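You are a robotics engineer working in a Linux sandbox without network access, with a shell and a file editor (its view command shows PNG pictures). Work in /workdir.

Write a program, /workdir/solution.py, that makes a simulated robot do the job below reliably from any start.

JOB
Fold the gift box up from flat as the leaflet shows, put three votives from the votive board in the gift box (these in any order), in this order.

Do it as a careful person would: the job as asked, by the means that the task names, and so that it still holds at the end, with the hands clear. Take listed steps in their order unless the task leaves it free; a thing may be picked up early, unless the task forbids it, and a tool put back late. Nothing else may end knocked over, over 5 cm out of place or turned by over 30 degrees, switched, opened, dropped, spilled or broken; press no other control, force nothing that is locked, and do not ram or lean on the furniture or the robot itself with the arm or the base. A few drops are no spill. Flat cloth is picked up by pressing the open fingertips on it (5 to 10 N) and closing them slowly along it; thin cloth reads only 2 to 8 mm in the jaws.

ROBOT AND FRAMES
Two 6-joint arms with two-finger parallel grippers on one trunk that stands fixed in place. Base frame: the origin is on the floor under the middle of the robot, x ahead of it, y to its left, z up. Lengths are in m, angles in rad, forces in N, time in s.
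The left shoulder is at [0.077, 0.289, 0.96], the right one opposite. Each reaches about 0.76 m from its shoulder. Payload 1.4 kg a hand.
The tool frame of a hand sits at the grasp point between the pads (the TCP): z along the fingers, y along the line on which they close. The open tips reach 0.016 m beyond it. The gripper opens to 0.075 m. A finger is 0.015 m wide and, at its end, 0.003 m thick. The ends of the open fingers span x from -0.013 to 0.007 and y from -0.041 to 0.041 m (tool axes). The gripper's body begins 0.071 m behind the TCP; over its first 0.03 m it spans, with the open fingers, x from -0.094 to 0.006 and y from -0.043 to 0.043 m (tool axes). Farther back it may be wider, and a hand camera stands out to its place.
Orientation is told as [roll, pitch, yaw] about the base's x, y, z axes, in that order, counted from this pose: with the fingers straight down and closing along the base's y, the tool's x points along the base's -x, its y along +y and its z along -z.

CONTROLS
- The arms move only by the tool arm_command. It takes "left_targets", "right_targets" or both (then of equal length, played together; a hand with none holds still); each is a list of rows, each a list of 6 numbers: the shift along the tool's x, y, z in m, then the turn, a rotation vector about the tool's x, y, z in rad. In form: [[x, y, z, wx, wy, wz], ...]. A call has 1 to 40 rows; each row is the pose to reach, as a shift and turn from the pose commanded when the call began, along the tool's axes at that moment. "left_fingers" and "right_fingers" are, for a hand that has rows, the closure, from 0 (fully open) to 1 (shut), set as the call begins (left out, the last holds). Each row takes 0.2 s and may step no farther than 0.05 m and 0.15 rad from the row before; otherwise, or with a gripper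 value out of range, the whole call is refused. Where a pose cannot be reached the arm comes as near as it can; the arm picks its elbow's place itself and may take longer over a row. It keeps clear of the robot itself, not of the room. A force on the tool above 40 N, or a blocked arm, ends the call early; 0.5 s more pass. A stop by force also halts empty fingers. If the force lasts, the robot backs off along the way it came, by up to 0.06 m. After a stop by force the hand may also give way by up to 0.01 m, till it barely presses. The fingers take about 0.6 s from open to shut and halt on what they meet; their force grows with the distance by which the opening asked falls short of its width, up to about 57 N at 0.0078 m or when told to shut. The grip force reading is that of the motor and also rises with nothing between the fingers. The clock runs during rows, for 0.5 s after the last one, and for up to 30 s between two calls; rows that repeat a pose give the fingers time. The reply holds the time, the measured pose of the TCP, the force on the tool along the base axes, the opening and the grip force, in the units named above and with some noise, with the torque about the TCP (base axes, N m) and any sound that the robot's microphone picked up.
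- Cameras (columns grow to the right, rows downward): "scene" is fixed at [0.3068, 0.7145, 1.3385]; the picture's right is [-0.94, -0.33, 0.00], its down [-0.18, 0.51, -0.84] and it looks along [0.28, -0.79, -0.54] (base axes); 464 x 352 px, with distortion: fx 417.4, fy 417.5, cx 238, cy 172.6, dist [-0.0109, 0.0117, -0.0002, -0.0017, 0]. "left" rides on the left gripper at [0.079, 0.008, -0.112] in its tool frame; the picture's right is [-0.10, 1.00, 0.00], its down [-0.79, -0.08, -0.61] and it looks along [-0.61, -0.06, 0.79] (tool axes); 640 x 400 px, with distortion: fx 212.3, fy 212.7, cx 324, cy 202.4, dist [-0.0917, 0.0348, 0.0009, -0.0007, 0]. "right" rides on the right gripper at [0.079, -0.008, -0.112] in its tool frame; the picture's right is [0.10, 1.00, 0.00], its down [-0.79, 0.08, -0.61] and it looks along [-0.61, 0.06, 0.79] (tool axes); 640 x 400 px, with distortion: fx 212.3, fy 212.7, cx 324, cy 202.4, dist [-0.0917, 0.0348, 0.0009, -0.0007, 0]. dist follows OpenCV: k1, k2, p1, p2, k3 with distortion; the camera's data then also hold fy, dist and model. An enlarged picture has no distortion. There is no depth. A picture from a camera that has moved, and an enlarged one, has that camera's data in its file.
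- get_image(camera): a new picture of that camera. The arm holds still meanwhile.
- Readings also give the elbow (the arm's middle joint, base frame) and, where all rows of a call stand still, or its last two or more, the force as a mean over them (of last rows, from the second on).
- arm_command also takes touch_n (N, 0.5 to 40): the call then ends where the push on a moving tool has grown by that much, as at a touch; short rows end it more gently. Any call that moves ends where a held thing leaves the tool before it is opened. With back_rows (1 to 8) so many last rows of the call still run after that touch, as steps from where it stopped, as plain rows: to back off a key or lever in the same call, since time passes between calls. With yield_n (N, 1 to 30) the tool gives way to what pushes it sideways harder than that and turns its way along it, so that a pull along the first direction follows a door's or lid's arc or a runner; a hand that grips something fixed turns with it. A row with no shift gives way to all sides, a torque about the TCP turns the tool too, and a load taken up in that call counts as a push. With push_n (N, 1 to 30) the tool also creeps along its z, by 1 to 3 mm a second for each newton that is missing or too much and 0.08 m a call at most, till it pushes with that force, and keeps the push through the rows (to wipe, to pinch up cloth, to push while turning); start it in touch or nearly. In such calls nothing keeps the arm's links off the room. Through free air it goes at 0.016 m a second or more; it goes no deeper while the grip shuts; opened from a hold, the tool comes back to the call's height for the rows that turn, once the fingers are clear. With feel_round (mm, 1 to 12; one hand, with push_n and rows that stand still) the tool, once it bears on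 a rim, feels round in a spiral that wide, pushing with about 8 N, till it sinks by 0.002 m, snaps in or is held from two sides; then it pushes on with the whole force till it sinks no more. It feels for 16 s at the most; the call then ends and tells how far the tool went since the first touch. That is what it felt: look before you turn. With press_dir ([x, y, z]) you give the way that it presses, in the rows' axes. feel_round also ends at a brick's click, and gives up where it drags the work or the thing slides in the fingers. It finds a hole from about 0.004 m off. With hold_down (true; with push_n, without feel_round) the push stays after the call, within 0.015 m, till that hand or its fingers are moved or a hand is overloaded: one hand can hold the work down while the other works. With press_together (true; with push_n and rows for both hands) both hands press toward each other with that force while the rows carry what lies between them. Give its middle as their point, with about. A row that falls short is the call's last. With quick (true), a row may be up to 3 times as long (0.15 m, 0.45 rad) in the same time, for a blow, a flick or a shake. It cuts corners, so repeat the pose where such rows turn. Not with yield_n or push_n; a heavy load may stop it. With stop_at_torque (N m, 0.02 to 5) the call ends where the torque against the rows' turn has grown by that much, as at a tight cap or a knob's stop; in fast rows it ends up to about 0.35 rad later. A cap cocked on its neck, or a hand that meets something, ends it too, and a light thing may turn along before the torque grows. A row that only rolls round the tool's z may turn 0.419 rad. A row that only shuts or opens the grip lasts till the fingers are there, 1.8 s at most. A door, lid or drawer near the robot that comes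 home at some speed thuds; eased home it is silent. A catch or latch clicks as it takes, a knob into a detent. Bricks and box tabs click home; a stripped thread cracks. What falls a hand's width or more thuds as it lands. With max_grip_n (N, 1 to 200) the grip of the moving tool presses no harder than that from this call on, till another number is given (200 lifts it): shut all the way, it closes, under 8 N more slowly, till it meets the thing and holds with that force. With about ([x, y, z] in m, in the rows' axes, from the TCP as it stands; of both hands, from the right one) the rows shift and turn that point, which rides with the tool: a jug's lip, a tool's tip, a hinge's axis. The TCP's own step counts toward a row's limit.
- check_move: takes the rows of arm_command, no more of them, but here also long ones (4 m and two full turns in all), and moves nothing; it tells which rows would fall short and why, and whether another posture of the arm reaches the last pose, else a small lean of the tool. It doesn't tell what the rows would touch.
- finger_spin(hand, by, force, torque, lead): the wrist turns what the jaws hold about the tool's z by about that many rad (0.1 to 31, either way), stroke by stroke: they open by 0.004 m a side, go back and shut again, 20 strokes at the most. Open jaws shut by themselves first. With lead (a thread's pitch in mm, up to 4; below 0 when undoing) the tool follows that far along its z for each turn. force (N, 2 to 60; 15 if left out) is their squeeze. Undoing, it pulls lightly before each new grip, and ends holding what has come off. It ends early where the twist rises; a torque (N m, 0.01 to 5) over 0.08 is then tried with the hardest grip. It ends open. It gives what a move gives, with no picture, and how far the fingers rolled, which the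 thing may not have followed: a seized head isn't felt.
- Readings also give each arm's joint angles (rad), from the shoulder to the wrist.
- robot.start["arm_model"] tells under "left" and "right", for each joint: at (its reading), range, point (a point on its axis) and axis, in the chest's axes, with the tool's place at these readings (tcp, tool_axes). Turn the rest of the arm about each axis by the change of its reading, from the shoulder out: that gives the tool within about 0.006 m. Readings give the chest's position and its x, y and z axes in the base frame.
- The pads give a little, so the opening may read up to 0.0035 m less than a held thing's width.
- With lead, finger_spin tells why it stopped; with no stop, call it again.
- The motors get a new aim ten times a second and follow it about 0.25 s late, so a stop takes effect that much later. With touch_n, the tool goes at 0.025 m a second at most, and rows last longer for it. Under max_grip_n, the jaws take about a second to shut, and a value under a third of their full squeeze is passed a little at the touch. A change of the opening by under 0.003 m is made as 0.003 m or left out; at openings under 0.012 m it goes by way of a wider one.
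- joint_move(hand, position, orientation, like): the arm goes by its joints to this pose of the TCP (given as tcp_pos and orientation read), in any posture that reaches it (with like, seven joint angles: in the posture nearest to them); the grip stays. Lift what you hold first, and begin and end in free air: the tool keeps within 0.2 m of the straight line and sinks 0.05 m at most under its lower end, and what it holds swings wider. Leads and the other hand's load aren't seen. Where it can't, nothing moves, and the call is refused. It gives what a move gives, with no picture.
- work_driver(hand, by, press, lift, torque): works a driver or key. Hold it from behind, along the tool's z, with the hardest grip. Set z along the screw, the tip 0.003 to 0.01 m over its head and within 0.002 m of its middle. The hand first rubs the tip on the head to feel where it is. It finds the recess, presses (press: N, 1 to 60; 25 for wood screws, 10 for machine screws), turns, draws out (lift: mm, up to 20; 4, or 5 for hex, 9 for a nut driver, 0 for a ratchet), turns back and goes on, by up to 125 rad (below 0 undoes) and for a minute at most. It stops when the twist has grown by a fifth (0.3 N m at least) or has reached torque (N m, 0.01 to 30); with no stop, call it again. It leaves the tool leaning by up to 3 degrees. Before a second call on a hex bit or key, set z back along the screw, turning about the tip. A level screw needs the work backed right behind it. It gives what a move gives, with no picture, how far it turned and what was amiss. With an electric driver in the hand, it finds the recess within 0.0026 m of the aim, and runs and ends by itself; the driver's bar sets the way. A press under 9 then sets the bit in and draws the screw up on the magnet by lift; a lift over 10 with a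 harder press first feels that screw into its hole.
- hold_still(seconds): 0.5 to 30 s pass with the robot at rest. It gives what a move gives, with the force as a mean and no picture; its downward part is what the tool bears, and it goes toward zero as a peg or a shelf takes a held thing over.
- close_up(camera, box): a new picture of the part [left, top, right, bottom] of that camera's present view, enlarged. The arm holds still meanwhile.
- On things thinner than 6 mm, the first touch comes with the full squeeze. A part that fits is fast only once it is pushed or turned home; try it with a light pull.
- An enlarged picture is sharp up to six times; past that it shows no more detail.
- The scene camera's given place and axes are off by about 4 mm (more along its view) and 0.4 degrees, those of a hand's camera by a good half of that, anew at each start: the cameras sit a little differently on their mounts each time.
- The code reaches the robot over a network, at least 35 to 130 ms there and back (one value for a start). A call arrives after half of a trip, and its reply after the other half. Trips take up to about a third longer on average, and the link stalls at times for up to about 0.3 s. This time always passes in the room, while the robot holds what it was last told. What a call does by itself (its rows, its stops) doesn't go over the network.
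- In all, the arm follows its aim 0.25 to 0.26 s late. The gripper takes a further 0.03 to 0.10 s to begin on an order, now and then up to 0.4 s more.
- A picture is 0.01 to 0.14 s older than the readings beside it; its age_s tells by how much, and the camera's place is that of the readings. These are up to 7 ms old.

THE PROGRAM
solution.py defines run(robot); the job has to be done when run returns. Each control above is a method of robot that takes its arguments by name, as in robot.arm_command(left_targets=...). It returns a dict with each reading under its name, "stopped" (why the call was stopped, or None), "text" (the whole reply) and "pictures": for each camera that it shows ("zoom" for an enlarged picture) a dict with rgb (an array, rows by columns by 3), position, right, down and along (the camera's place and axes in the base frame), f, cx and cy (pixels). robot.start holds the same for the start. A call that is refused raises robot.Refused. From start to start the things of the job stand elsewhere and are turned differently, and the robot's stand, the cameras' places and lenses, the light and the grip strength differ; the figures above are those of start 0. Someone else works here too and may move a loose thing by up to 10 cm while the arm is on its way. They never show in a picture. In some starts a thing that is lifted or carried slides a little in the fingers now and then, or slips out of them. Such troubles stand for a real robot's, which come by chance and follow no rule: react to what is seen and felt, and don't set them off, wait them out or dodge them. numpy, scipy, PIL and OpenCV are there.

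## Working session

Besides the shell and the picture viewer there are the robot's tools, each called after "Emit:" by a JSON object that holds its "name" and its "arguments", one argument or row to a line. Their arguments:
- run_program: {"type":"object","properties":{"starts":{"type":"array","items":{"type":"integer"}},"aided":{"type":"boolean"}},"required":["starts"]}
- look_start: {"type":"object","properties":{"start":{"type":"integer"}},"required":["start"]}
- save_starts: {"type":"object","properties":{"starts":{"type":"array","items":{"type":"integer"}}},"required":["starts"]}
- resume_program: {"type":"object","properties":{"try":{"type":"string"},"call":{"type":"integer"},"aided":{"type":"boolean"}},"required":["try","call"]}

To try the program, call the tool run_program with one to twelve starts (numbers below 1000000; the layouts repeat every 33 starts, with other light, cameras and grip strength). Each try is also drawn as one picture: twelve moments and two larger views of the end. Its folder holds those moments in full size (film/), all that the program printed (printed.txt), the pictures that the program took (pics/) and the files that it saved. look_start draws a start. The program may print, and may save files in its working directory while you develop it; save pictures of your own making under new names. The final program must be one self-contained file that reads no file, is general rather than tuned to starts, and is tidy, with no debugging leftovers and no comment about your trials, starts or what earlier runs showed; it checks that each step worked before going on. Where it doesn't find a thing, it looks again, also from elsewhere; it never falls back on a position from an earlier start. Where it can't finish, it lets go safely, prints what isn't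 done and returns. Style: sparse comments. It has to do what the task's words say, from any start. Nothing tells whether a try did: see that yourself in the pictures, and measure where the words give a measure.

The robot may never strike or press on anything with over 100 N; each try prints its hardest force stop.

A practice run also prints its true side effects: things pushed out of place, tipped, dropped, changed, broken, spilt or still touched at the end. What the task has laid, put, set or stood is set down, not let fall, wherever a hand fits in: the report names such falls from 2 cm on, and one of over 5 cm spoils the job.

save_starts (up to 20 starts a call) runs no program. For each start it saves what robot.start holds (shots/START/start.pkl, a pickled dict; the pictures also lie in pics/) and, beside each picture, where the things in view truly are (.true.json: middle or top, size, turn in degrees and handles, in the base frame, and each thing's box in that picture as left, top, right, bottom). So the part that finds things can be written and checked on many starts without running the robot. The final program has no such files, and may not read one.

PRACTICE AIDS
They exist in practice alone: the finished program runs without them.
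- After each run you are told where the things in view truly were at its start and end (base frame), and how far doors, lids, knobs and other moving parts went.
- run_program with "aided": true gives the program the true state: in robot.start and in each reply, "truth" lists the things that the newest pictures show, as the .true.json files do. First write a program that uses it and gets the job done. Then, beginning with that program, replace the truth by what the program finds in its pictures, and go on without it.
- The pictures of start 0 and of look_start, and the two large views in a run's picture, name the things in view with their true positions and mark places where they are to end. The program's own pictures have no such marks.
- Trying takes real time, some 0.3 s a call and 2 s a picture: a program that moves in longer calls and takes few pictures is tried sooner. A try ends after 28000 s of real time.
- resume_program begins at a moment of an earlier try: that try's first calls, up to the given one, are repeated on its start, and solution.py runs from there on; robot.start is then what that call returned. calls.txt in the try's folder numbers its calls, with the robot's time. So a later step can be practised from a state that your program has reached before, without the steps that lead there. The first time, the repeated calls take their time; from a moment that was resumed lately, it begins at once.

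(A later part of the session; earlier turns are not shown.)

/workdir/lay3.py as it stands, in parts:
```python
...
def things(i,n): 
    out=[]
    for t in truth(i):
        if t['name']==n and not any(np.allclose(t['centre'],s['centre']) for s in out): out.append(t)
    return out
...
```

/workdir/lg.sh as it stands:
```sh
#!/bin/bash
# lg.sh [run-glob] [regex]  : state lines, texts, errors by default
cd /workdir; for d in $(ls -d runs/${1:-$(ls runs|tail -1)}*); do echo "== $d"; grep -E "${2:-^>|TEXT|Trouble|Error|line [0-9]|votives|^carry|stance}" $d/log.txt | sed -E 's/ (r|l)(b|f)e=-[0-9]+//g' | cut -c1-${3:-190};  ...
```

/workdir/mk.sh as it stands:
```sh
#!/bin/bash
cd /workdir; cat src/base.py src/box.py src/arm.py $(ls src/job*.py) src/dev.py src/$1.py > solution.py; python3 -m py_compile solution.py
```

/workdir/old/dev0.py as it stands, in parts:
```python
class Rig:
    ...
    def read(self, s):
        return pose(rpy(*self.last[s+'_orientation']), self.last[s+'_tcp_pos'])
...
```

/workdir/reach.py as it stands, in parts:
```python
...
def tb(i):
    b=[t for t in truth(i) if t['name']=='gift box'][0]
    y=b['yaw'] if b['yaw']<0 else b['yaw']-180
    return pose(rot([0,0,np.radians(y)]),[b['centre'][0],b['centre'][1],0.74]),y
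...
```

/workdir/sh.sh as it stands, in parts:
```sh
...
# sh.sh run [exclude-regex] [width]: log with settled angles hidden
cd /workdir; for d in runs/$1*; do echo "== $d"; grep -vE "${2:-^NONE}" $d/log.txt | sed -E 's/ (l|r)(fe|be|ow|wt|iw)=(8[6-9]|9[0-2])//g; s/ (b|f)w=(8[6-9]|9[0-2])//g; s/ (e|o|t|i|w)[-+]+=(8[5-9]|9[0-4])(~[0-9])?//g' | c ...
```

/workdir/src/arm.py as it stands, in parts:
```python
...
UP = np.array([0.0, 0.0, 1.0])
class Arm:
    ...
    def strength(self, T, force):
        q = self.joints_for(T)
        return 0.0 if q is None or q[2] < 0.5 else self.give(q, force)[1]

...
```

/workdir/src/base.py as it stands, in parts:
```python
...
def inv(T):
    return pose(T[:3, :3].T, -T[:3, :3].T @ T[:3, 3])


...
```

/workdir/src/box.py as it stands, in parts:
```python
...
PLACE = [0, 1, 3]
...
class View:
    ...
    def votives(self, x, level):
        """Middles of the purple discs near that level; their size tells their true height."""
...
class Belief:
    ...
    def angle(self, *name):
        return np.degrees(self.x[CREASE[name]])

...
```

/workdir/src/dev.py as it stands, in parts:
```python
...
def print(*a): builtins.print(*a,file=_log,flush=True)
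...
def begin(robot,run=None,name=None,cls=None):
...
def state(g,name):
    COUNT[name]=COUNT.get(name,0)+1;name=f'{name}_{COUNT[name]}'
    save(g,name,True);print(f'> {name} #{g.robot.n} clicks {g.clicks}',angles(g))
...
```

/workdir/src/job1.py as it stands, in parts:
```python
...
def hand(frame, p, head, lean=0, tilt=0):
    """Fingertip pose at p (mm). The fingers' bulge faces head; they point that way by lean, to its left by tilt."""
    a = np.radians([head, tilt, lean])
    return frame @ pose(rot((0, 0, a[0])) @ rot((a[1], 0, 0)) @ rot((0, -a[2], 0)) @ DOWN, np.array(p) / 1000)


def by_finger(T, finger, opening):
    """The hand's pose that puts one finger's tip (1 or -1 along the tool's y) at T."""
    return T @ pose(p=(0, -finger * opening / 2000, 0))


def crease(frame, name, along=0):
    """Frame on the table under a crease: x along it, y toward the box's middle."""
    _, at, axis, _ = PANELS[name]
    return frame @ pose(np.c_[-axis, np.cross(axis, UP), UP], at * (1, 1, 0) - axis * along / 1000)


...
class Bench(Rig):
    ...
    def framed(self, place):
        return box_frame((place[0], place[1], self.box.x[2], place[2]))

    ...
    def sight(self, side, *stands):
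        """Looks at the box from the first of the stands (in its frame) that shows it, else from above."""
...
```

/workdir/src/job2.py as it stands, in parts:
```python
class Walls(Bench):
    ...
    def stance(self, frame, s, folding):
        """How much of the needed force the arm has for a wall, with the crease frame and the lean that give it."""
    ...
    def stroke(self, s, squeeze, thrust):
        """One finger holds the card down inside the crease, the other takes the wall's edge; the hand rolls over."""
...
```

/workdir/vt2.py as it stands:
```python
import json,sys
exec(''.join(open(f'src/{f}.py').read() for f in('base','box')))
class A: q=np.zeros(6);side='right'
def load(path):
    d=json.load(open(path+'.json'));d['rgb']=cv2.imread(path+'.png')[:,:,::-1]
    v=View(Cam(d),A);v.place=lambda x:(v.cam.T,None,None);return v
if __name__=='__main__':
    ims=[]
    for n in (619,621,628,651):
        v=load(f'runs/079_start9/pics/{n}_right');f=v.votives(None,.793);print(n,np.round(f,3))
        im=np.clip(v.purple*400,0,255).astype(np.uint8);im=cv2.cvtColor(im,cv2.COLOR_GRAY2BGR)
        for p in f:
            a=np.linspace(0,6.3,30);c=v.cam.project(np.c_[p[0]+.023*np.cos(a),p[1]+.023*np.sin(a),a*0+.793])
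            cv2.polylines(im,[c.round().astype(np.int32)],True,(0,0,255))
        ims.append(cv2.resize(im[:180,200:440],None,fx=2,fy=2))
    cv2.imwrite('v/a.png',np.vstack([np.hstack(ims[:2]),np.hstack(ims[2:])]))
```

View /workdir/runs/084_start5/film.png

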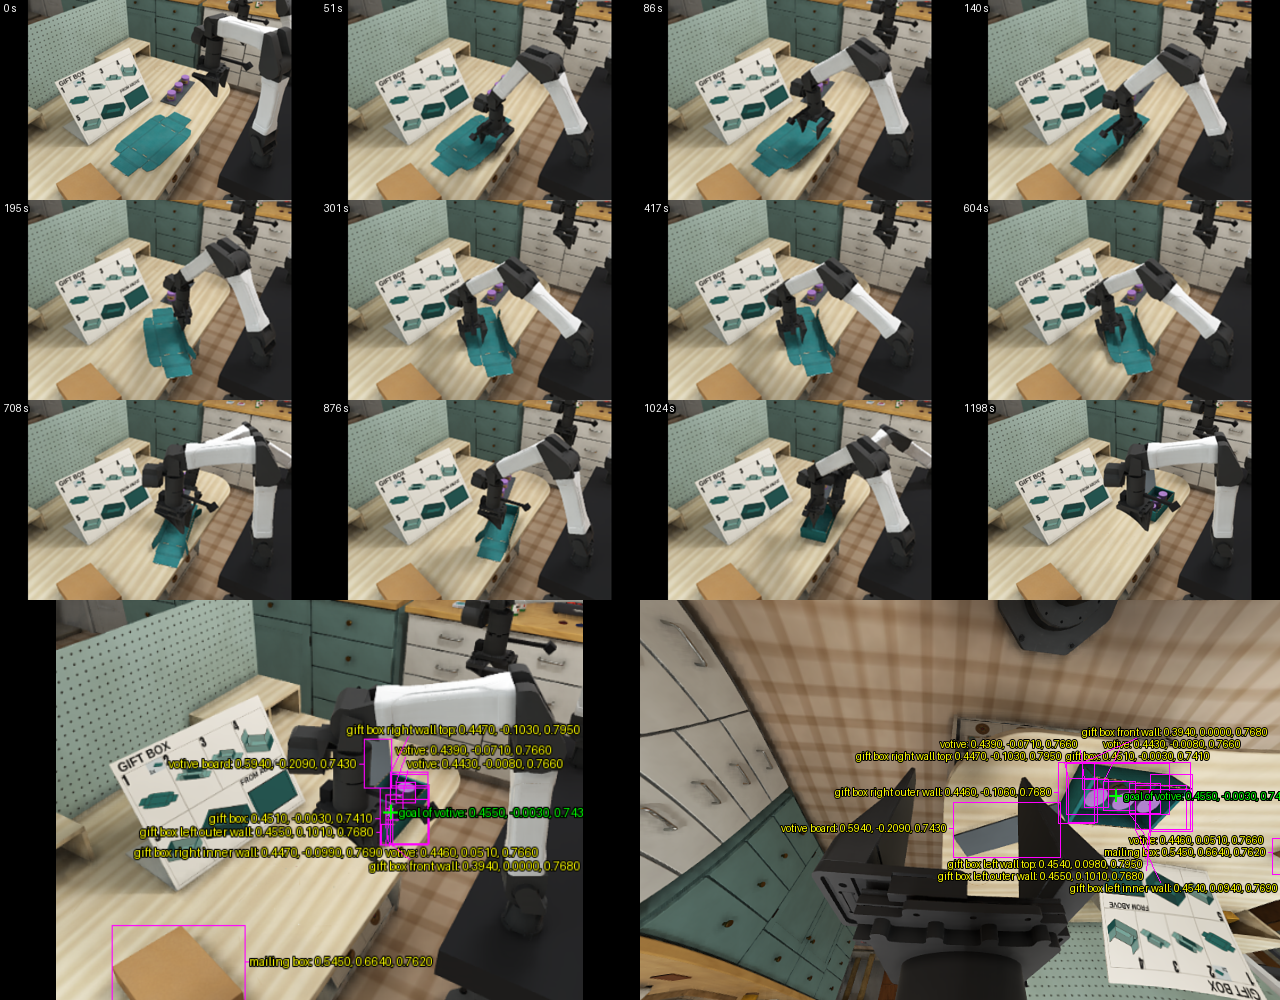

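```bash
cd /workdir; cat > vt3.py <<'E'
from vt2 import *
import glob
last=None
for f in sorted(glob.glob(f'runs/{sys.argv[1]}/pics/*.json')):
    if 'scene' in f or 'zoom' in f or 'true' in f: continue
    v=load(f[:-5]);p=v.votives(None,.792)
    if p: print(f.split('/')[-1][:-5],' '.join(str((q[:2]*1e3).round().astype(int)) for q in p))
E
python3 vt3.py 084_start5 | head -70; grep -n "^carry\|^> held\|^> end\|^> wall1_20\|^> wall-1_7\|carried" runs/084_start5/log.txt | cut -c1-130; ls runs/084_start5/pics | wc -l
```

```text
000_left [ 596 -187]
000_right [569 -28] [ 572 -108]
007_left [ 611 -204] [ 604 -109] [598 -14]
009_left [588 -64]
017_left [ 607 -201] [ 599 -106] [591 -14]
020_left [ 624 -256] [600 -27]
038_left [ 611 -229] [594 -21]
060_left [ 611 -223] [595 -22]
082_left [ 609 -216] [594 -19]
104_left [ 609 -213] [589 -34]
177_left [578 -46]
194_left [573 -31]
214_left [581 -62]
234_left [578 -60]
252_left [583 -65]
269_left [582 -74]
289_left [583 -68]
306_left [585 -74]
325_left [586 -91]
343_left [587 -84]
362_left [588 -93]
378_left [587 -84]
394_left [588 -93]
412_left [576 -52]
436_left [598  -8]
439_left [584 -67]
456_left [ 591 -179] [592 -16]
475_left [ 607 -211] [591 -19]
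493_left [ 606 -208] [588 -19]
514_left [ 607 -209]
549_left [ 621 -234]
561_left [579 -58]
564_right [556 -39]
612_left [576 -97]
665_left [ 608 -156] [581 -62]
729_left [ 602 -158]
780_right [ 591 -213] [ 551 -135]
782_right [ 555 -128]
785_right [ 627 -285] [ 588 -207] [ 552 -129]
789_right [ 632 -293] [ 592 -214] [ 552 -136]
791_right [ 633 -286] [ 593 -208] [ 553 -131]
795_right [ 636 -286] [ 597 -207] [ 554 -128]
797_right [ 638 -284] [ 597 -204] [ 554 -124]
802_right [414 210] [470 204] [437 231] [417 186] [456 145] [452 108]
814_right [ 632 -292] [ 591 -214] [447  48]
816_right [ 633 -286] [451  50] [ 593 -209]
818_right [442  53]
820_right [ 637 -284] [ 594 -206]
822_right [ 649 -286] [ 595 -203]
830_right [425 145] [478 141] [426 141] [426 141] [461  95] [460  60]
841_right [ 633 -288] [446  51] [441  -7]
843_right [ 631 -285] [450  52] [446  -6]
845_right [443  45]
847_right [ 637 -284]
849_right [ 639 -282]
856_right [400  82] [449  98] [447  12]
868_right [445  50] [440  -8] [435 -71]
83:> wall-1_7 #136 clicks 0 bw=87 lbe=-27 rbe=-27 box 0.494 0.305 86
84:carry -1 [ 0.    -0.058  0.036] [ 0.05  0.   -1.  ] 4 4 [ 0.444  0.257 -0.873]
85:   carried: +[-0.2 -56.5 35.2] -[-0.2 -59.0 35.2] al 0.4 w 2.5 N 24 F [0 1 3] bw=89 lbe=-27 rbe=-27 box 0.450 0.259 130
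305:> wall1_20 #498 clicks 0 bw=88 fw=82 lbe=-27 lfe=-16 rbe=-27 rfe=-16 box 0.449 0.231 137
306:carry -1 [ 0.    -0.058  0.036] [ 0.05  0.   -1.  ] 4 4 [ 0.437  0.184 -1.361]
307:   carried: +[0.5 -56.3 37.9] -[0.5 -59.0 37.9] al 0.2 w 2.7 N 22 F [-4  2  4] bw=89 fw=82 lbe=-27 lfe=-16 low=1 rbe=-27 rfe=-
316:> held_1 #525 clicks 0 bw=90 fw=82 lbe=-27 lfe=-16 rbe=-27 rfe=-16 box 0.442 0.197 104
364:> end_1 #597 clicks 2 bw=91 fw=88 lbe=-27 rbe=90 rfe=90 riw=90 row=90 rwt=90 box 0.439 0.196 104
365:carry -1 [ 0.    -0.058  0.036] [ 0.05  0.   -1.  ] 16 16 [ 0.437  0.16  -1.361]
366:   carried: +[-0.5 -56.3 34.9] -[-0.5 -58.8 34.9] al 0.0 w 2.5 N 23 F [ 2  2 -2] bw=91 fw=90 lbe=-27 lfe=-16 rbe=90 rfe=90 riw
372:> held_2 #615 clicks 2 bw=91 fw=90 lbe=-27 lfe=-16 rbe=90 rfe=90 riw=90 row=90 rwt=90 box 0.440 0.162 -77
426:> end_2 #708 clicks 2 bw=91 fw=90 lbe=90 lfe=90 liw=90 low=90 lwt=89 rwt=90 box 0.452 0.160 -79
427:carry -1 [ 0.055 -0.058  0.036] [-0.31  0.   -0.95] 6 6 [ 0.451  0.    -1.606]
428:   carried: +[55.0 -58.4 36.3] -[55.0 -55.9 36.2] al 0.6 w 2.5 N 25 F [-1 -1 -2] bw=91 fw=90 lfe=90 liw=90 low=90 lwt=89 rbe=9
200
```

```bash
cd /workdir; ls runs/084_start5/pics | grep png | awk -F_ '$1>540 && $1<785' | tr '\n' ' '; grep -n "look#" runs/084_start5/log.txt | awk -F'#' '{split($2,a," "); if(a[1]>490 && a[1]<722) print a[1],a[2],a[3],a[5],a[6],a[8]}' | tr '\n' ';'; python3 - <<'E'
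import cv2,numpy as np,glob
fs=[f for f in sorted(glob.glob('runs/084_start5/pics/*.png')) if 560<int(f.split('/')[-1][:3])<690]
ims=[]
for f in fs:
    im=cv2.resize(cv2.imread(f),None,fx=.66,fy=.66);cv2.putText(im,f.split('/')[-1],(5,250),0,.7,(0,255,255),2);ims.append(im)
while len(ims)%3: ims.append(ims[0]*0)
cv2.imwrite('v/a.png',np.vstack([np.hstack(ims[i:i+3]) for i in range(0,len(ims),3)]))
E
```

```text
549_left.png 559_left.png 561_left.png 564_right.png 566_right.png 569_right.png 571_right.png 600_left.png 612_left.png 662_left.png 665_left.png 668_right.png 694_left.png 711_right.png 729_left.png 778_right.png 780_right.png 782_right.png 498 l 83 0.447 0.232 -42.2;508 l 100 0.436 0.195 -75.8;510 l 190 0.437 0.198 -75.9;513 r 192 0.437 0.198 -75.9;515 r 139 0.437 0.198 -75.8;517 r 77 0.437 0.198 -75.8;519 r 92 0.438 0.199 -75.6;547 l 83 0.438 0.199 -75.7;558 l 161 0.437 0.201 -75.6;607 l 116 0.437 0.155 -77.0;609 l 171 0.436 0.162 -76.9;612 r 140 0.435 0.163 -76.9;637 l 84 0.435 0.164 -76.9;654 r 139 0.443 0.168 -77.5;671 l 155 0.448 0.164 -78.2;719 r 139 0.450 -0.002 -92.2;721 r 214 0.451 -0.002 -92.2;
```

View /workdir/v/a.png

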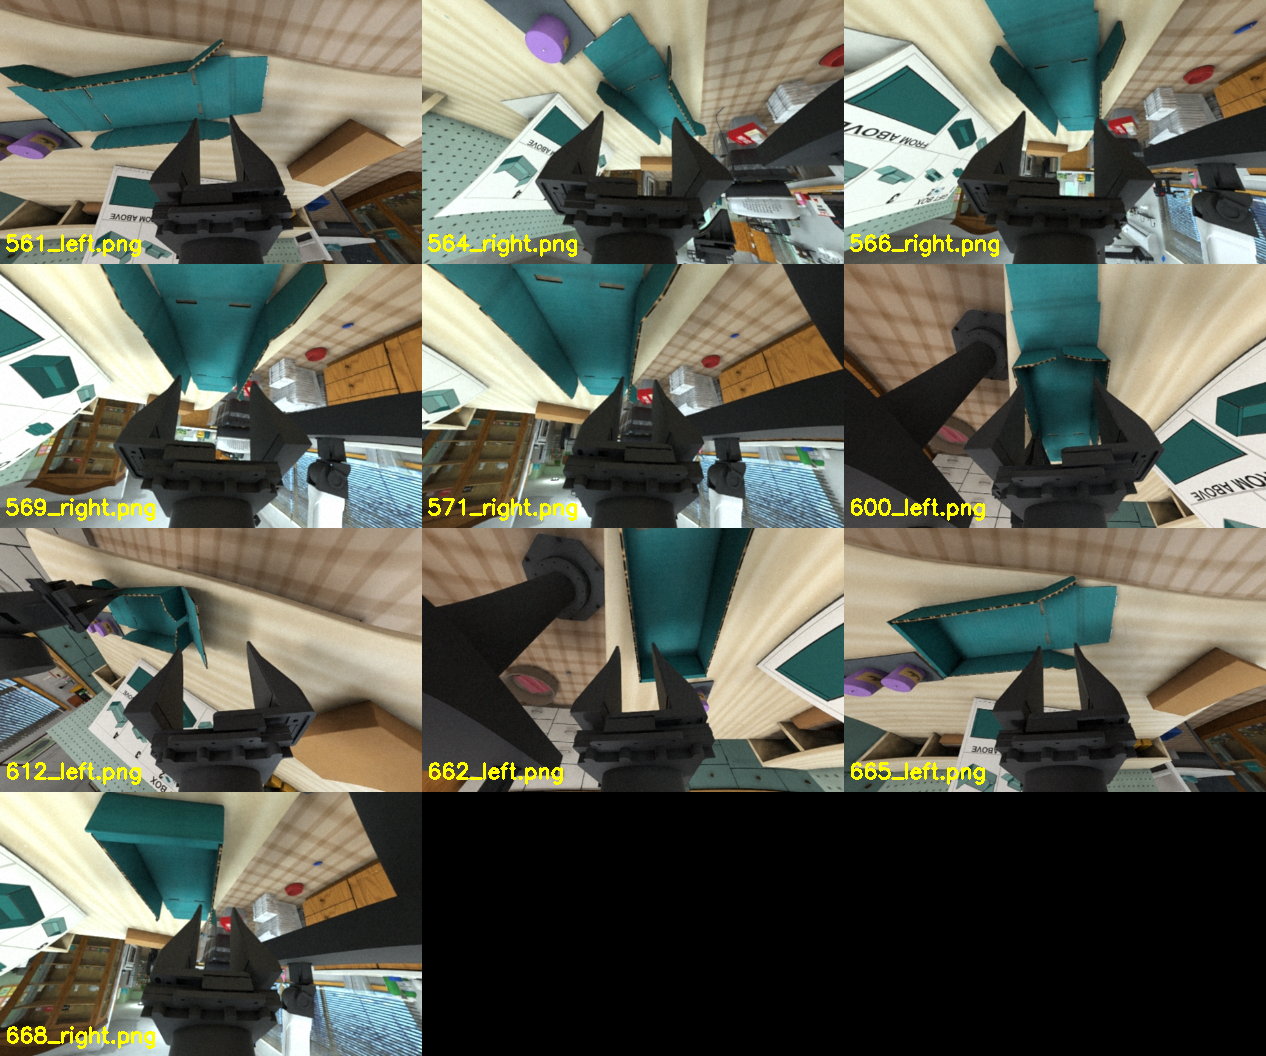

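```bash
cd /workdir; for s in 12 28 3 5; do grep -m8 "look#\|votives" runs/084_start$s/log.txt | grep -B5 -m1 votives | cut -c1-130; done; python3 - <<'E'
import json,glob
for t in json.load(open(glob.glob('shots/5/pics/*scene.true.json')[0])) if isinstance(json.load(open(glob.glob('shots/5/pics/*scene.true.json')[0])),list) else json.load(open(glob.glob('shots/5/pics/*scene.true.json')[0]))['things']:
    if 'gift' not in t['name']: print(t)
E
cat plan3.py; cat plan.py | head -50
```

```text
  look#3 l 160 s0.03 0.452 0.203 0.747 -85.7  | T  box 0.442 0.194 -88
  look#6 l 165 s0.02 0.452 0.201 0.746 -85.9  | T  box 0.442 0.194 -88
  look#8 l 121 s0.01 0.452 0.201 0.745 -85.9  | T  box 0.442 0.194 -88
  look#10 l 120 s0.01 0.452 0.198 0.747 -86.6  | T  box 0.442 0.194 -88
  look#12 l 109 s0.01 0.451 0.199 0.748 -86.6  | T  box 0.442 0.194 -88
  votives [ 598 -104][20 -6  6] [ 509 -108][18 -7  6] [ 419 -112][15 -8  6]
  look#3 l 143 s0.04 0.515 0.164 0.738 -59.3  | T  box 0.516 0.168 122
  look#6 l 162 s0.03 0.514 0.167 0.738 -58.1  | T  box 0.516 0.168 122
  look#8 l 123 s0.02 0.512 0.166 0.741 -58.2  | T  box 0.516 0.168 122
  look#10 l 126 s0.02 0.507 0.164 0.745 -58.6  | T  box 0.516 0.168 122
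  look#12 l 114 s0.02 0.504 0.164 0.746 -58.7  | T  box 0.516 0.168 122
  votives [ 698 -129][ -2 -20   4] [ 608 -141][ -6 -18   4] [ 518 -153][-10 -16   4]
  look#3 l 154 s0.04 0.472 0.118 0.749 -102.3  | T  box 0.454 0.120 -102
  look#6 l 162 s0.02 0.471 0.121 0.750 -101.2  | T  box 0.454 0.120 -102
  look#8 l 123 s0.02 0.471 0.121 0.750 -101.2  | T  box 0.454 0.120 -102
  look#10 l 123 s0.02 0.470 0.121 0.749 -101.3  | T  box 0.454 0.120 -102
  look#12 l 111 s0.02 0.468 0.122 0.750 -101.4  | T  box 0.454 0.120 -102
  votives [ 554 -166][19 -7  7] [ 466 -179][17 -7  7] [ 377 -192][14 -6  7]
  look#3 l 155 s0.05 0.509 0.301 0.742 -97.8  | T  box 0.501 0.304 82
  look#6 l 159 s0.02 0.505 0.307 0.743 -96.6  | T  box 0.501 0.304 82
  look#8 l 126 s0.02 0.503 0.308 0.745 -96.9  | T  box 0.501 0.304 82
  look#10 l 124 s0.02 0.502 0.307 0.745 -97.0  | T  box 0.501 0.304 82
  look#12 l 115 s0.01 0.501 0.306 0.746 -97.3  | T  box 0.501 0.304 82
  votives [ 607 -188][ 14 -17   3] [598 -95][  9 -11   3] [590  -3][ 5 -6  3]
{'name': 'votive', 'centre': [0.585, 0.003, 0.769], 'size': [0.046, 0.046, 0.046], 'yaw': -177.0, 'tilt': 0, 'foot_top_z': [0.746, 0.792], 'box': [245, 158, 260, 178]}
{'name': 'votive', 'centre': [0.589, -0.084, 0.769], 'size': [0.046, 0.046, 0.046], 'yaw': -177.0, 'tilt': 0, 'foot_top_z': [0.746, 0.792], 'box': [258, 144, 273, 163]}
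{'name': 'votive', 'centre': [0.593, -0.171, 0.769], 'size': [0.046, 0.046, 0.046], 'yaw': -177.0, 'tilt': 0, 'foot_top_z': [0.746, 0.792], 'box': [270, 131, 284, 150]}
from plan import *
for i in (map(int,sys.argv[1:]) if sys.argv[1:] else range(33)):
    g=setup(i);box=g.box;t=time.time()
    for k in CREASE: box.expect(k,90,1)
    p=g.fill_place();frame=g.framed(p);out=g.by_reach(g.board);ins=[];ls=[]
    while out:
        v,slot=out.pop(0),g.free_slot(frame,ins);ls.append(g.transfer_poses(v,slot,out+ins,frame)[0]);ins.append(slot)
    print(i,f(p),ls,f'{time.time()-t:.0f}s',end=' | ',flush=True)
from lay3 import *
import time,sys
exec(''.join(open(f'src/{f}.py').read() for f in('base','box','arm','job1','job2','job3','job4')))
class Rb:
    start=st
def setup(i):
    g=Job(Rb());box=g.box;box.x[2]=.74
    B,y=tb(i);box.x[PLACE]=B[0,3],B[1,3],np.radians(y)
    o=g.outline(box.x[PLACE]);g.near_x,g.left_y=o[:,0].min(),o[:,1].max()+.012;g.far_x=max(o[:,0].max()+.01,box.x[0]+.165)
    g.board=np.array([np.array(t['centre'][:2]) for t in things(i,'votive')])
    return g
f=lambda p:f'({p[0]:.2f} {p[1]:.2f} {np.degrees(p[2]):.0f})'
if __name__=='__main__':
  for i in (map(int,sys.argv[1:]) if sys.argv[1:] else range(33)):
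    g=setup(i);box=g.box;t=time.time();s=f'{i} {f(box.x[PLACE])} e{g.near_x:.2f}'
    for w in(-1,1):
        p=g.wall_place(w);s+=' | '+(f(p) if not g.is_at(p) else 'stay')+' %.2f %.2f'%tuple(g.stance(g.framed(p),w,k)[0] for k in(0,1));box.x[PLACE]=p
        box.expect(('wall',w),90,1)
        for e in(-1,1): box.expect(('ear',w,e),-35,1)
    for k in range(2):
        p=g.end_place();a=g.end_stance(g.framed(p));s+=f' | {f(p)} {a[0]:.2f} {a[1]} {a[2]}';box.x[PLACE]=p
        for n in('outer','top','inner'): box.expect((n,1),90,1)
        for w in(-1,1): box.expect(('ear',w,1),90,1)
    print(s,f'{time.time()-t:.0f}s',flush=True)
```

```bash
cd /workdir; cat lay3.py | head -30; python3 - <<'E'
from lay3 import *
seen=set()
for i in range(33):
    b=things(i,'votive board');v=np.array([t['centre'][:2] for t in things(i,'votive')]);m=things(i,'mailing box')
    B,y=tb(i)
    print(i,f'box {B[0,3]:.2f} {B[1,3]:.2f} {y:.0f}','board',b and (np.round(b[0]['centre'][:2],2).tolist(),b[0]['size'][:2],b[0]['yaw']),len(v),'r',np.round(np.linalg.norm(v-(.06,-.3),axis=1).max(),2),'rL',np.round(np.linalg.norm(v-(.06,.3),axis=1).max(),2))
E
```

```text
from reach import *
src=''.join(open(f'src/{f}.py').read() for f in('base','box','arm'));exec(src)
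def rectpts(t):
    s=t['size'];a=np.radians(t['yaw']);c=np.array(t['centre'][:2])
    P=np.array([(i*s[0]/2,j*s[1]/2) for i,j in((1,1),(1,-1),(-1,-1),(-1,1))])@np.array([[np.cos(a),np.sin(a)],[-np.sin(a),np.cos(a)]])+c
    return P
def things(i,n): 
    out=[]
    for t in truth(i):
        if t['name']==n and not any(np.allclose(t['centre'],s['centre']) for s in out): out.append(t)
    return out
OUT=np.vstack([o for _,_,_,o in PANELS.values()])
if __name__=='__main__':
  print(things(0,'mailing box'),things(0,'votive board'),set(t['name'] for t in truth(0) if not t['name'].startswith('gift')))
  ims=[]
  for i in range(33):
    B,y=tb(i);P=apply(B,OUT)[:,:2]
    im=np.full((260,420,3),255,np.uint8);f=lambda p:np.round(np.c_[(0.75-p[:,1])*330,(0.95-p[:,0])*330]).astype(np.int32)
    for _,_,_,o in PANELS.values(): cv2.polylines(im,[f(apply(B,o))],True,(128,128,0))
    for n,c in(('mailing box',(0,100,200)),('votive board',(0,0,0)),('leaflet',(200,200,200))):
        for t in things(i,n)[:1]: cv2.polylines(im,[f(rectpts(t))],True,c)
    for t in things(i,'votive'): cv2.circle(im,tuple(f(np.array([t['centre']]))[0].tolist()),8,(128,0,128))
    for s in(.3,-.3): cv2.circle(im,tuple(f(np.array([[.06,s]]))[0].tolist()),int(.465*330),(200,255,200))
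    cv2.putText(im,f'{i} {B[0,3]:.2f} {B[1,3]:.2f} {y:.0f}',(5,20),0,.6,(0,0,255),2);ims.append(cv2.copyMakeBorder(im[:230,20:400],0,1,0,1,cv2.BORDER_CONSTANT))
  ims+=[ims[0]*0]*2
  cv2.imwrite('v/a.png',np.vstack([np.hstack(ims[k:k+5]) for k in range(0,35,5)]))
0 box 0.52 0.10 -117 board ([0.61, -0.2], [0.09, 0.26], -80.0) 3 r 0.65 rL 0.8
1 box 0.45 0.14 -74 board [] 3 r 0.56 rL 0.73
2 box 0.39 0.19 -65 board ([0.36, -0.19], [0.09, 0.26], -4.0) 3 r 0.36 rL 0.65
3 box 0.45 0.12 -102 board ([0.45, -0.17], [0.09, 0.26], 99.0) 3 r 0.5 rL 0.66
4 box 0.42 0.12 -110 board [] 3 r 0.57 rL 0.76
5 box 0.50 0.30 -98 board [] 3 r 0.61 rL 0.71
6 box 0.52 0.26 -68 board [] 3 r 0.49 rL 0.7
7 box 0.50 0.25 -104 board [] 3 r 0.51 rL 0.65
8 box 0.49 0.16 -59 board [] 3 r 0.61 rL 0.73
9 box 0.53 0.20 -86 board [] 3 r 0.54 rL 0.79
10 box 0.51 0.08 -71 board [] 3 r 0.56 rL 0.73
11 box 0.47 0.25 -111 board [] 3 r 0.5 rL 0.6
12 box 0.44 0.19 -88 board [] 3 r 0.56 rL 0.65
13 box 0.46 0.24 -81 board ([0.48, -0.06], [0.09, 0.26], -96.0) 3 r 0.55 rL 0.63
14 box 0.50 0.07 -88 board [] 3 r 0.54 rL 0.81
15 box 0.49 0.19 -62 board ([0.51, -0.18], [0.09, 0.26], -131.0) 3 r 0.52 rL 0.75
16 box 0.50 0.13 -63 board [] 3 r 0.62 rL 0.82
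17 box 0.44 0.12 -111 board [] 3 r 0.5 rL 0.74
18 box 0.53 0.19 -69 board ([0.57, -0.19], [0.09, 0.26], -157.0) 3 r 0.55 rL 0.79
19 box 0.47 0.12 -100 board [] 3 r 0.58 rL 0.75
20 box 0.42 0.12 -105 board ([0.56, -0.22], [0.09, 0.26], -96.0) 3 r 0.6 rL 0.79
21 box 0.49 0.06 -88 board [] 3 r 0.56 rL 0.77
22 box 0.50 0.07 -107 board ([0.5, -0.24], [0.09, 0.26], 96.0) 3 r 0.53 rL 0.75
23 box 0.43 0.02 -105 board ([0.43, -0.26], [0.09, 0.26], -85.0) 3 r 0.46 rL 0.72
24 box 0.38 0.12 -118 board ([0.42, -0.19], [0.09, 0.26], 81.0) 3 r 0.46 rL 0.68
25 box 0.47 0.14 -114 board [] 3 r 0.48 rL 0.62
26 box 0.46 0.02 -56 board ([0.54, -0.29], [0.09, 0.26], -78.0) 3 r 0.56 rL 0.8
27 box 0.37 0.21 -72 board [] 3 r 0.49 rL 0.67
28 box 0.52 0.17 -58 board ([0.61, -0.12], [0.09, 0.26], -81.0) 3 r 0.67 rL 0.76
29 box 0.50 0.16 -84 board [] 3 r 0.59 rL 0.67
30 box 0.42 0.19 -118 board [] 3 r 0.54 rL 0.64
31 box 0.50 0.14 -76 board ([0.56, -0.17], [0.09, 0.26], -92.0) 3 r 0.6 rL 0.75
32 box 0.44 0.15 -109 board [] 3 r 0.48 rL 0.74
```

```bash
cd /workdir; for s in 12 3 28 5; do echo $s; awk '/hover:/{n++} /hover:|press:|shut:|roll14:|roll27/{print n": "$0}' runs/084_start$s/log.txt | sed -E 's/ (l|r)(f|b)e=-?[0-9]+//g; s/ box .*//' > /tmp/st$s; done; grep -h "^1:" /tmp/st12 /tmp/st3 /tmp/st28 /tmp/st5 | grep -v "roll27\|hover"; echo back; grep "^5:" /tmp/st12| grep -v "roll27\|hover"; grep "^6:" /tmp/st3 /tmp/st28 -h| grep -v "roll27\|hover"; echo; grep -E "^(6|7|8|9|1[0-9]|20):" /tmp/st5 | grep "shut\|roll14"
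```

```text
12
3
28
5
1:    press: +[-40.8 -41.1 1.2] -[-40.2 -115.5 -1.5] al 2.0 w 74.4 N 0 F [ 1  2 22] 
1:    shut: +[-40.2 -41.5 -0.5] -[-39.8 -111.3 -3.1] al 2.1 w 69.8 N 13 F [  1 -10  28] 
1:    roll14: +[-39.8 -39.2 2.1] -[-39.7 -105.8 17.4] al -13.0 w 68.4 N 15 F [ 1 -8 29] fw=21
1:    press: +[-43.6 -45.2 1.5] -[-42.9 -120.1 -0.4] al 1.5 w 74.9 N 0 F [ 1  1 22] 
1:    shut: +[-45.0 -43.9 -1.1] -[-44.0 -111.7 -3.1] al 1.7 w 67.8 N 15 F [ 0 -8 28] 
1:    roll14: +[-44.1 -40.8 3.5] -[-43.4 -105.3 18.6] al -13.2 w 66.2 N 15 F [ 1 -7 30] fw=20
1:    press: +[-39.0 -39.8 -2.5] -[-38.6 -114.4 -5.3] al 2.2 w 74.7 N 0 F [ 1  3 20] 
1:    shut: +[-41.7 -37.7 -3.2] -[-41.0 -109.6 -6.2] al 2.4 w 72.0 N 15 F [ 0 -8 26] 
1:    roll14: +[-42.3 -35.4 -3.0] -[-41.9 -104.1 12.6] al -12.7 w 70.5 N 14 F [-1 -7 26] bw=21
1:    press: +[42.0 -44.5 -1.7] -[41.2 -118.9 -4.0] al 1.8 w 74.5 N 0 F [ 0  3 21] 
1:    shut: +[42.1 -42.6 -2.2] -[41.2 -112.5 -4.8] al 2.2 w 69.9 N 15 F [ 1 -7 28] 
1:    roll14: +[42.1 -41.5 -0.1] -[41.0 -108.1 16.0] al -13.6 w 68.6 N 14 F [ 0 -8 28] bw=22
back
5:    press: +[-37.4 113.4 -0.7] -[-38.1 39.3 2.4] al -2.4 w 74.2 N 0 F [ 0 -3 22] fw=90
5:    shut: +[-37.9 105.8 -1.8] -[-38.8 37.9 1.3] al -2.6 w 67.9 N 14 F [ 1  8 26] fw=90
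5:    roll14: +[-39.6 101.1 15.7] -[-40.5 36.1 0.8] al 12.9 w 66.7 N 16 F [ 1  7 24] bw=21 fw=90
6:    press: +[-39.0 114.2 -0.9] -[-39.7 40.5 1.7] al -2.1 w 73.8 N 0 F [ 1  0 24] fw=89
6:    shut: +[-40.0 106.2 -2.0] -[-41.0 37.7 1.2] al -2.7 w 68.6 N 15 F [ 2  7 26] fw=89
6:    roll14: +[-40.6 102.3 16.1] -[-41.5 36.8 0.7] al 13.2 w 67.3 N 15 F [ 2  8 26] bw=21 fw=89
6:    press: +[-37.7 113.0 -3.2] -[-38.6 39.0 -0.7] al -2.0 w 74.1 N 0 F [ 0 -1 20] bw=82
6:    shut: +[-38.5 106.9 -5.3] -[-39.6 36.7 -2.3] al -2.5 w 70.2 N 15 F [ 2  8 22] bw=82
6:    roll14: +[-39.6 101.1 12.5] -[-40.6 34.0 -2.4] al 12.6 w 68.7 N 16 F [ 1  7 23] bw=82 fw=21

6:    shut: +[-37.1 106.3 -4.0] -[-36.5 37.4 -1.1] al -2.4 w 69.0 N 14 F [ 0  7 25] bw=89
6:    roll14: +[-38.0 82.3 7.7] -[-37.2 36.6 -1.7] al 11.6 w 46.7 N 0 F [ 0  2 23] bw=89
7:    shut: +[-63.6 106.9 -3.4] -[-62.6 40.1 -0.5] al -2.5 w 66.9 N 16 F [ 0  7 25] bw=89
7:    roll14: +[-62.8 57.6 2.4] -[-62.4 41.0 -0.4] al 9.6 w 16.9 N 0 F [ 0  2 24] bw=89
8:    shut: +[-39.4 105.8 -3.2] -[-37.8 38.8 -0.4] al -2.4 w 67.1 N 21 F [-1  6 25] bw=89
8:    roll14: +[-38.8 84.3 8.8] -[-37.8 38.6 -0.8] al 11.9 w 46.7 N 0 F [ 0  5 24] bw=89
9:    shut: +[-36.7 106.4 -3.7] -[-36.5 38.2 -1.0] al -2.3 w 68.2 N 21 F [ 1  7 26] bw=89
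9:    roll14: +[-37.0 89.9 9.8] -[-36.3 38.1 -1.2] al 12.0 w 53.0 N 0 F [ 0  6 25] bw=89
10:    shut: +[-36.5 107.9 -4.0] -[-35.5 39.1 -1.1] al -2.4 w 68.8 N 21 F [-1  6 24] bw=89
10:    roll14: +[-36.9 87.4 8.6] -[-35.9 39.7 -1.4] al 11.8 w 48.8 N 0 F [-1  5 24] bw=89
11:    shut: +[-36.8 107.4 -4.1] -[-35.9 38.7 -1.1] al -2.5 w 68.8 N 20 F [ 0  6 25] bw=89
11:    roll14: +[-36.4 73.4 5.5] -[-35.6 39.6 -1.1] al 11.0 w 34.4 N 0 F [-1  3 23] bw=89
12:    shut: +[-35.8 107.1 -4.0] -[-34.5 38.6 -1.0] al -2.5 w 68.6 N 22 F [-1  7 23] bw=89
12:    roll14: +[-35.6 86.2 8.8] -[-34.6 38.6 -1.1] al 11.8 w 48.6 N 0 F [-1  4 24] bw=89
13:    shut: +[-39.5 107.0 -3.2] -[-39.0 37.0 -0.5] al -2.2 w 70.1 N 21 F [ 0  7 25] bw=89
13:    roll14: +[-39.6 85.9 9.2] -[-38.9 36.7 -0.7] al 11.4 w 50.2 N 0 F [ 0  6 24] bw=89
14:    shut: +[-38.4 107.2 -3.7] -[-38.1 39.6 -1.0] al -2.3 w 67.6 N 20 F [ 0  7 25] bw=89
14:    roll14: +[-38.8 86.2 8.5] -[-38.3 39.3 -1.2] al 11.8 w 47.9 N 0 F [-1  6 25] bw=89
15:    shut: +[-39.0 107.2 -3.5] -[-37.7 37.4 -0.7] al -2.3 w 69.9 N 20 F [-2  6 24] bw=89
15:    roll14: +[-38.8 85.5 8.7] -[-38.2 36.3 -1.2] al 11.4 w 50.2 N 0 F [ 0  6 24] bw=89
16:    shut: +[-36.9 107.2 -3.9] -[-36.0 38.3 -0.8] al -2.5 w 69.0 N 20 F [-1  5 26] bw=89
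16:    roll14: +[-37.1 85.8 9.1] -[-36.3 38.1 -1.0] al 11.9 w 48.8 N 0 F [-1  6 24] bw=89
17:    shut: +[-39.1 106.7 -4.3] -[-38.4 36.8 -1.3] al -2.5 w 69.9 N 21 F [ 0  7 24] bw=89
17:    roll14: +[-39.5 85.5 9.1] -[-38.8 36.8 -1.3] al 12.0 w 49.8 N 0 F [ 0  5 24] bw=89
18:    shut: +[-36.2 107.9 -3.8] -[-35.0 40.0 -0.9] al -2.4 w 68.0 N 21 F [-1  5 24] bw=89
18:    roll14: +[-36.1 82.9 7.8] -[-35.4 39.7 -1.0] al 11.5 w 44.1 N 0 F [ 0  6 23] bw=89
19:    shut: +[-63.9 107.3 -3.3] -[-64.3 38.6 -0.6] al -2.2 w 68.8 N 21 F [ 0  6 24] bw=89
19:    roll14: +[-64.3 92.6 10.7] -[-63.7 43.8 -0.9] al 13.4 w 50.2 N 0 F [-2  7 24] bw=89 fw=4
20:    shut: +[-81.4 105.8 -3.8] -[-82.0 38.0 -0.7] al -2.6 w 67.8 N 15 F [ 0  5 26] bw=89 fw=4
20:    roll14: +[-81.6 102.0 13.7] -[-82.1 36.9 -0.9] al 12.6 w 66.7 N 14 F [-1  8 25] bw=89 fw=22
```

```bash
cd /workdir; cat > offl.py <<'E'
import os,sys,time
os.makedirs('/tmp/o',exist_ok=True);os.chdir('/tmp/o')
exec(''.join(open(f'/workdir/src/{f}.py').read() for f in('base','box','arm','job1','job2','job3','job4','dev')))
print=builtins.print
def load(run,name):
    class Rb: Refused=ValueError
    r=Rb();r.start=pickle.load(open(f'/workdir/runs/{run}/ck_{name}.pkl','rb'))['start']
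    return begin(r,run,name)
E
python3 - <<'E'
exec(open('/workdir/offl.py').read())
for run,names in (('084_start5',(1,2,3,8,13,14,15)),('084_start12',(1,)),('084_start3',(1,)),('084_start28',(1,))):
  for n in names:
    g=load(run,f'wall1_{n}');sh,K,lean=g.stance(g.box.frame,1,False)
    print(run,n,round(sh,2),lean,(inv(g.box.frame)@K)[0,3].round(3),g.box.x[PLACE].round(3),np.degrees(g.arms[L].offset).round(1))
E
```

```text
084_start5 1 1.14 -6 -0.065 [ 0.449  0.26  -0.858] [ 0.4 -0.9  0.2  1.2  1.2  0.7]
084_start5 2 1.15 -6 -0.04 [ 0.446  0.255 -0.847] [ 0.4 -0.9  0.2  1.2  1.2  0.6]
084_start5 3 1.15 -6 -0.04 [ 0.446  0.254 -0.844] [ 0.4 -0.8  0.2  1.2  1.2  0.6]
084_start5 8 1.13 -6 -0.04 [ 0.453  0.254 -0.833] [ 0.3 -0.5  0.1  1.1  1.1  0.5]
084_start5 13 1.14 -6 -0.065 [ 0.46   0.253 -0.825] [ 0.3 -0.4  0.2  1.   1.1  0.4]
084_start5 14 1.12 -6 -0.04 [ 0.46   0.252 -0.822] [ 0.3 -0.4  0.2  1.   1.1  0.4]
084_start5 15 1.13 -6 -0.04 [ 0.46   0.25  -0.806] [ 0.3 -0.4  0.2  1.   1.1  0.4]
084_start12 1 1.2 3 -0.04 [ 0.401  0.198 -0.874] [-0.4 -1.1 -0.4 -0.8 -0.1 -1.4]
084_start3 1 1.28 3 -0.04 [ 0.404  0.122 -0.87 ] [ 0.3 -1.4  0.2 -2.3  1.9  1. ]
084_start28 1 1.24 3 -0.04 [ 0.412  0.169 -0.836] [ 0.7 -2.   1.7  2.8 -0.1  0.8]
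```

```bash
cd /workdir; python3 - <<'E'
exec(open('/workdir/offl.py').read())
g=load('084_start5','wall1_2');arm=g.arms[L];s=1
for yaw in (-48,-42,-35):
  frame=g.framed((.446,.255,np.radians(yaw)));print(yaw)
  for lean in (3,-6,10):
    row=[]
    for u in (-85,-65,-40,0,40):
        K=crease(frame,("wall",s),-s*u)
        poses = [by_finger(hand(K, (0, 16, 3), 90 + 90 * s, lean, s * t), -s, 68) for t in (-3, 30)]
        force = np.r_[K[:3, 1] * 3.5 - UP * 28, 0, -s * 0.04, 0]
        row.append(min(arm.strength(T, force) for T in poses))
    print(lean,np.round(row,2))
E
cat > src/e1.py <<'E'
def run(robot):
    g=begin(robot,'084_start5','wall1_2');self=g;box=g.box
    try:
        for lean,u in ((-6,-85),(3,-40),(3,-85),(10,-40)):
            g.stance=lambda frame,s,f:(1,crease(frame,('wall',s),-s*u),lean);print('TRY',lean,u)
            g.stroke(1,17,6);g.sight(L, ((-70, 65, 85), 5, 10));state(g,'wall1')
            if box.angle('wall',1)>8: break
    except Exception:
        import traceback;print(traceback.format_exc()[-900:])
E
./mk.sh e1
```

```text
-48
3 [1.01 1.01 1.   0.98 0.94]
-6 [1.18 1.17 1.15 1.1  1.05]
10 [0.88 0.88 0.88 0.86 0.84]
-42
3 [1.11 1.1  1.08 1.04 0.99]
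-6 [1.3  1.27 1.23 1.16 1.08]
10 [0.96 0.96 0.95 0.92 0.88]
-35
3 [1.25 1.23 1.19 1.12 1.05]
-6 [1.44 1.39 1.33 1.23 1.13]
10 [1.07 1.06 1.04 0.99 0.94]
```

Emit:
{"name": "resume_program", "arguments": {
  "try": "084_start5",
  "call": 179,
  "aided": true
}}

```text
start 5: the program ran to its end; ended at 288 s after 34 calls; force stops 1, the hardest at 40 N; side effects: none; picture: runs/085_start5/film.png
truly, at the start (base frame, m): gift box middle [0.501, 0.304, 0.741], turned 82.0 degrees; votive middle [0.585, 0.003, 0.769], turned -177.0 degrees; gift box inside top [0.497, 0.305, 0.743], turned 82.0 degrees; votive middle [0.589, -0.084, 0.769], turned -177.0 degrees; votive middle [0.593, -0.171, 0.769], turned -177.0 degrees; gift box left back ear middle [0.402, 0.193, 0.741], turned to 0.0 degrees (shut 90.0, open 0.0); gift box back wall middle [0.419, 0.316, 0.741], turned to -0.0 degrees (shut 90.0, open 0.0); gift box left outer wall middle [0.482, 0.176, 0.741], turned to 0.0 degrees (shut 90.0, open 0.0); gift box left wall top middle [0.478, 0.146, 0.741], turned to -0.0 degrees (shut 90.0, open 0.0); gift box left inner wall middle [0.474, 0.117, 0.741], turned to -0.0 degrees (shut 90.0, open 0.0); gift box left front ear middle [0.564, 0.169, 0.741], turned to -0.0 degrees (shut 90.0, open 0.0); gift box right back ear middle [0.438, 0.439, 0.741], turned to -0.0 degrees (shut 90.0, open 0.0); gift box front wall middle [0.583, 0.292, 0.741], turned to -0.0 degrees (shut 90.0, open 0.0); gift box right outer wall middle [0.52, 0.433, 0.741], turned to 0.0 degrees (shut 90.0, open 0.0)
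truly, at the end (base frame, m): gift box middle [0.443, 0.245, 0.741], turned 132.0 degrees; votive middle [0.585, 0.003, 0.769], turned -177.0 degrees; gift box inside top [0.44, 0.242, 0.743], turned 132.0 degrees; votive middle [0.589, -0.084, 0.769], turned -177.0 degrees; votive middle [0.593, -0.171, 0.769], turned -177.0 degrees; gift box right front ear middle [0.421, 0.392, 0.747], turned to 0.1 degrees (shut 90.0, open 0.0); gift box front wall middle [0.505, 0.3, 0.747], turned to 11.5 degrees (shut 90.0, open 0.0); gift box right outer wall middle [0.357, 0.342, 0.742], turned to 0.2 degrees (shut 90.0, open 0.0); gift box right wall top middle [0.337, 0.364, 0.742], turned to 0.0 degrees (shut 90.0, open 0.0); gift box back wall middle [0.401, 0.207, 0.768], turned to 89.1 degrees (shut 90.0, open 0.0); gift box right back ear middle [0.311, 0.29, 0.767], turned to -27.1 degrees (shut 90.0, open 0.0); gift box right inner wall middle [0.317, 0.386, 0.742], turned to 0.0 degrees (shut 90.0, open 0.0); gift box left front ear middle [0.587, 0.206, 0.747], turned to 0.1 degrees (shut 90.0, open 0.0); gift box left outer wall middle [0.53, 0.148, 0.742], turned to 0.3 degrees (shut 90.0, open 0.0); gift box left back ear middle [0.474, 0.109, 0.767], turned to -27.1 degrees (shut 90.0, open 0.0); gift box left wall top middle [0.55, 0.126, 0.742], turned to 0.0 degrees (shut 90.0, open 0.0)
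truly, parts that move: gift box left back ear turns from 90 (shut) to 0 (open) degrees: 0 at the start, -52 to 0 on the way, -27.1 at the end; gift box back wall turns from 90 (shut) to 0 (open) degrees: -0 at the start, -0 to 156.3 on the way, 89.1 at the end; gift box left outer wall turns from 90 (shut) to 0 (open) degrees: 0 at the start, 0 to 0.3 on the way, 0.3 at the end; gift box left wall top turns from 90 (shut) to 0 (open) degrees: -0 at the start, -0 to -0 on the way, 0 at the end; gift box left inner wall turns from 90 (shut) to 0 (open) degrees: -0 at the start, -0 to -0 on the way, -0 at the end; gift box left front ear turns from 90 (shut) to 0 (open) degrees: -0 at the start, -0 to 0.1 on the way, 0.1 at the end; gift box right back ear turns from 90 (shut) to 0 (open) degrees: -0 at the start, -52 to -0 on the way, -27.1 at the end; gift box front wall turns from 90 (shut) to 0 (open) degrees: -0 at the start, -0 to 34 on the way, 11.5 at the end
```

```bash
cd /workdir; ./lg.sh 085 "TRY|press|shut|roll14|^>|Error" 120
```

```text
== runs/085_start5
TRY -6 -85
   press: +[-81.1 113.9 -1.8] -[-80.8 39.7 1.4] al -2.4 w 74.3 N 0 F [ 0 -2 23] bw=89 box 0.448 0.253 131
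   shut: +[-82.4 107.4 -3.2] -[-81.8 38.3 -0.3] al -2.4 w 69.2 N 15 F [ 1  8 25] bw=89 box 0.449 0.254 131
   roll14: +[-82.9 58.8 2.6] -[-82.4 38.8 -0.8] al 9.7 w 20.3 N 0 F [ 3  1 26] bw=89 box 0.449 0.254 131
> wall1_1 #196 clicks 0 bw=89 box 0.447 0.249 131
TRY 3 -40
   press: +[-38.8 115.0 -2.2] -[-39.1 40.4 0.8] al -2.3 w 74.7 N 0 F [ 0 -3 21] bw=89 box 0.447 0.249 131
   shut: +[-38.6 106.0 -3.8] -[-39.2 37.3 -0.3] al -2.9 w 68.8 N 15 F [-1  6 25] bw=89 box 0.448 0.250 131
   roll14: +[-39.4 100.9 14.3] -[-40.1 35.3 -0.9] al 13.1 w 67.3 N 14 F [ 1  7 23] bw=89 fw=22 box 0.448 0.250 131
> wall1_2 #213 clicks 0 bw=89 fw=12 box 0.443 0.245 132
```

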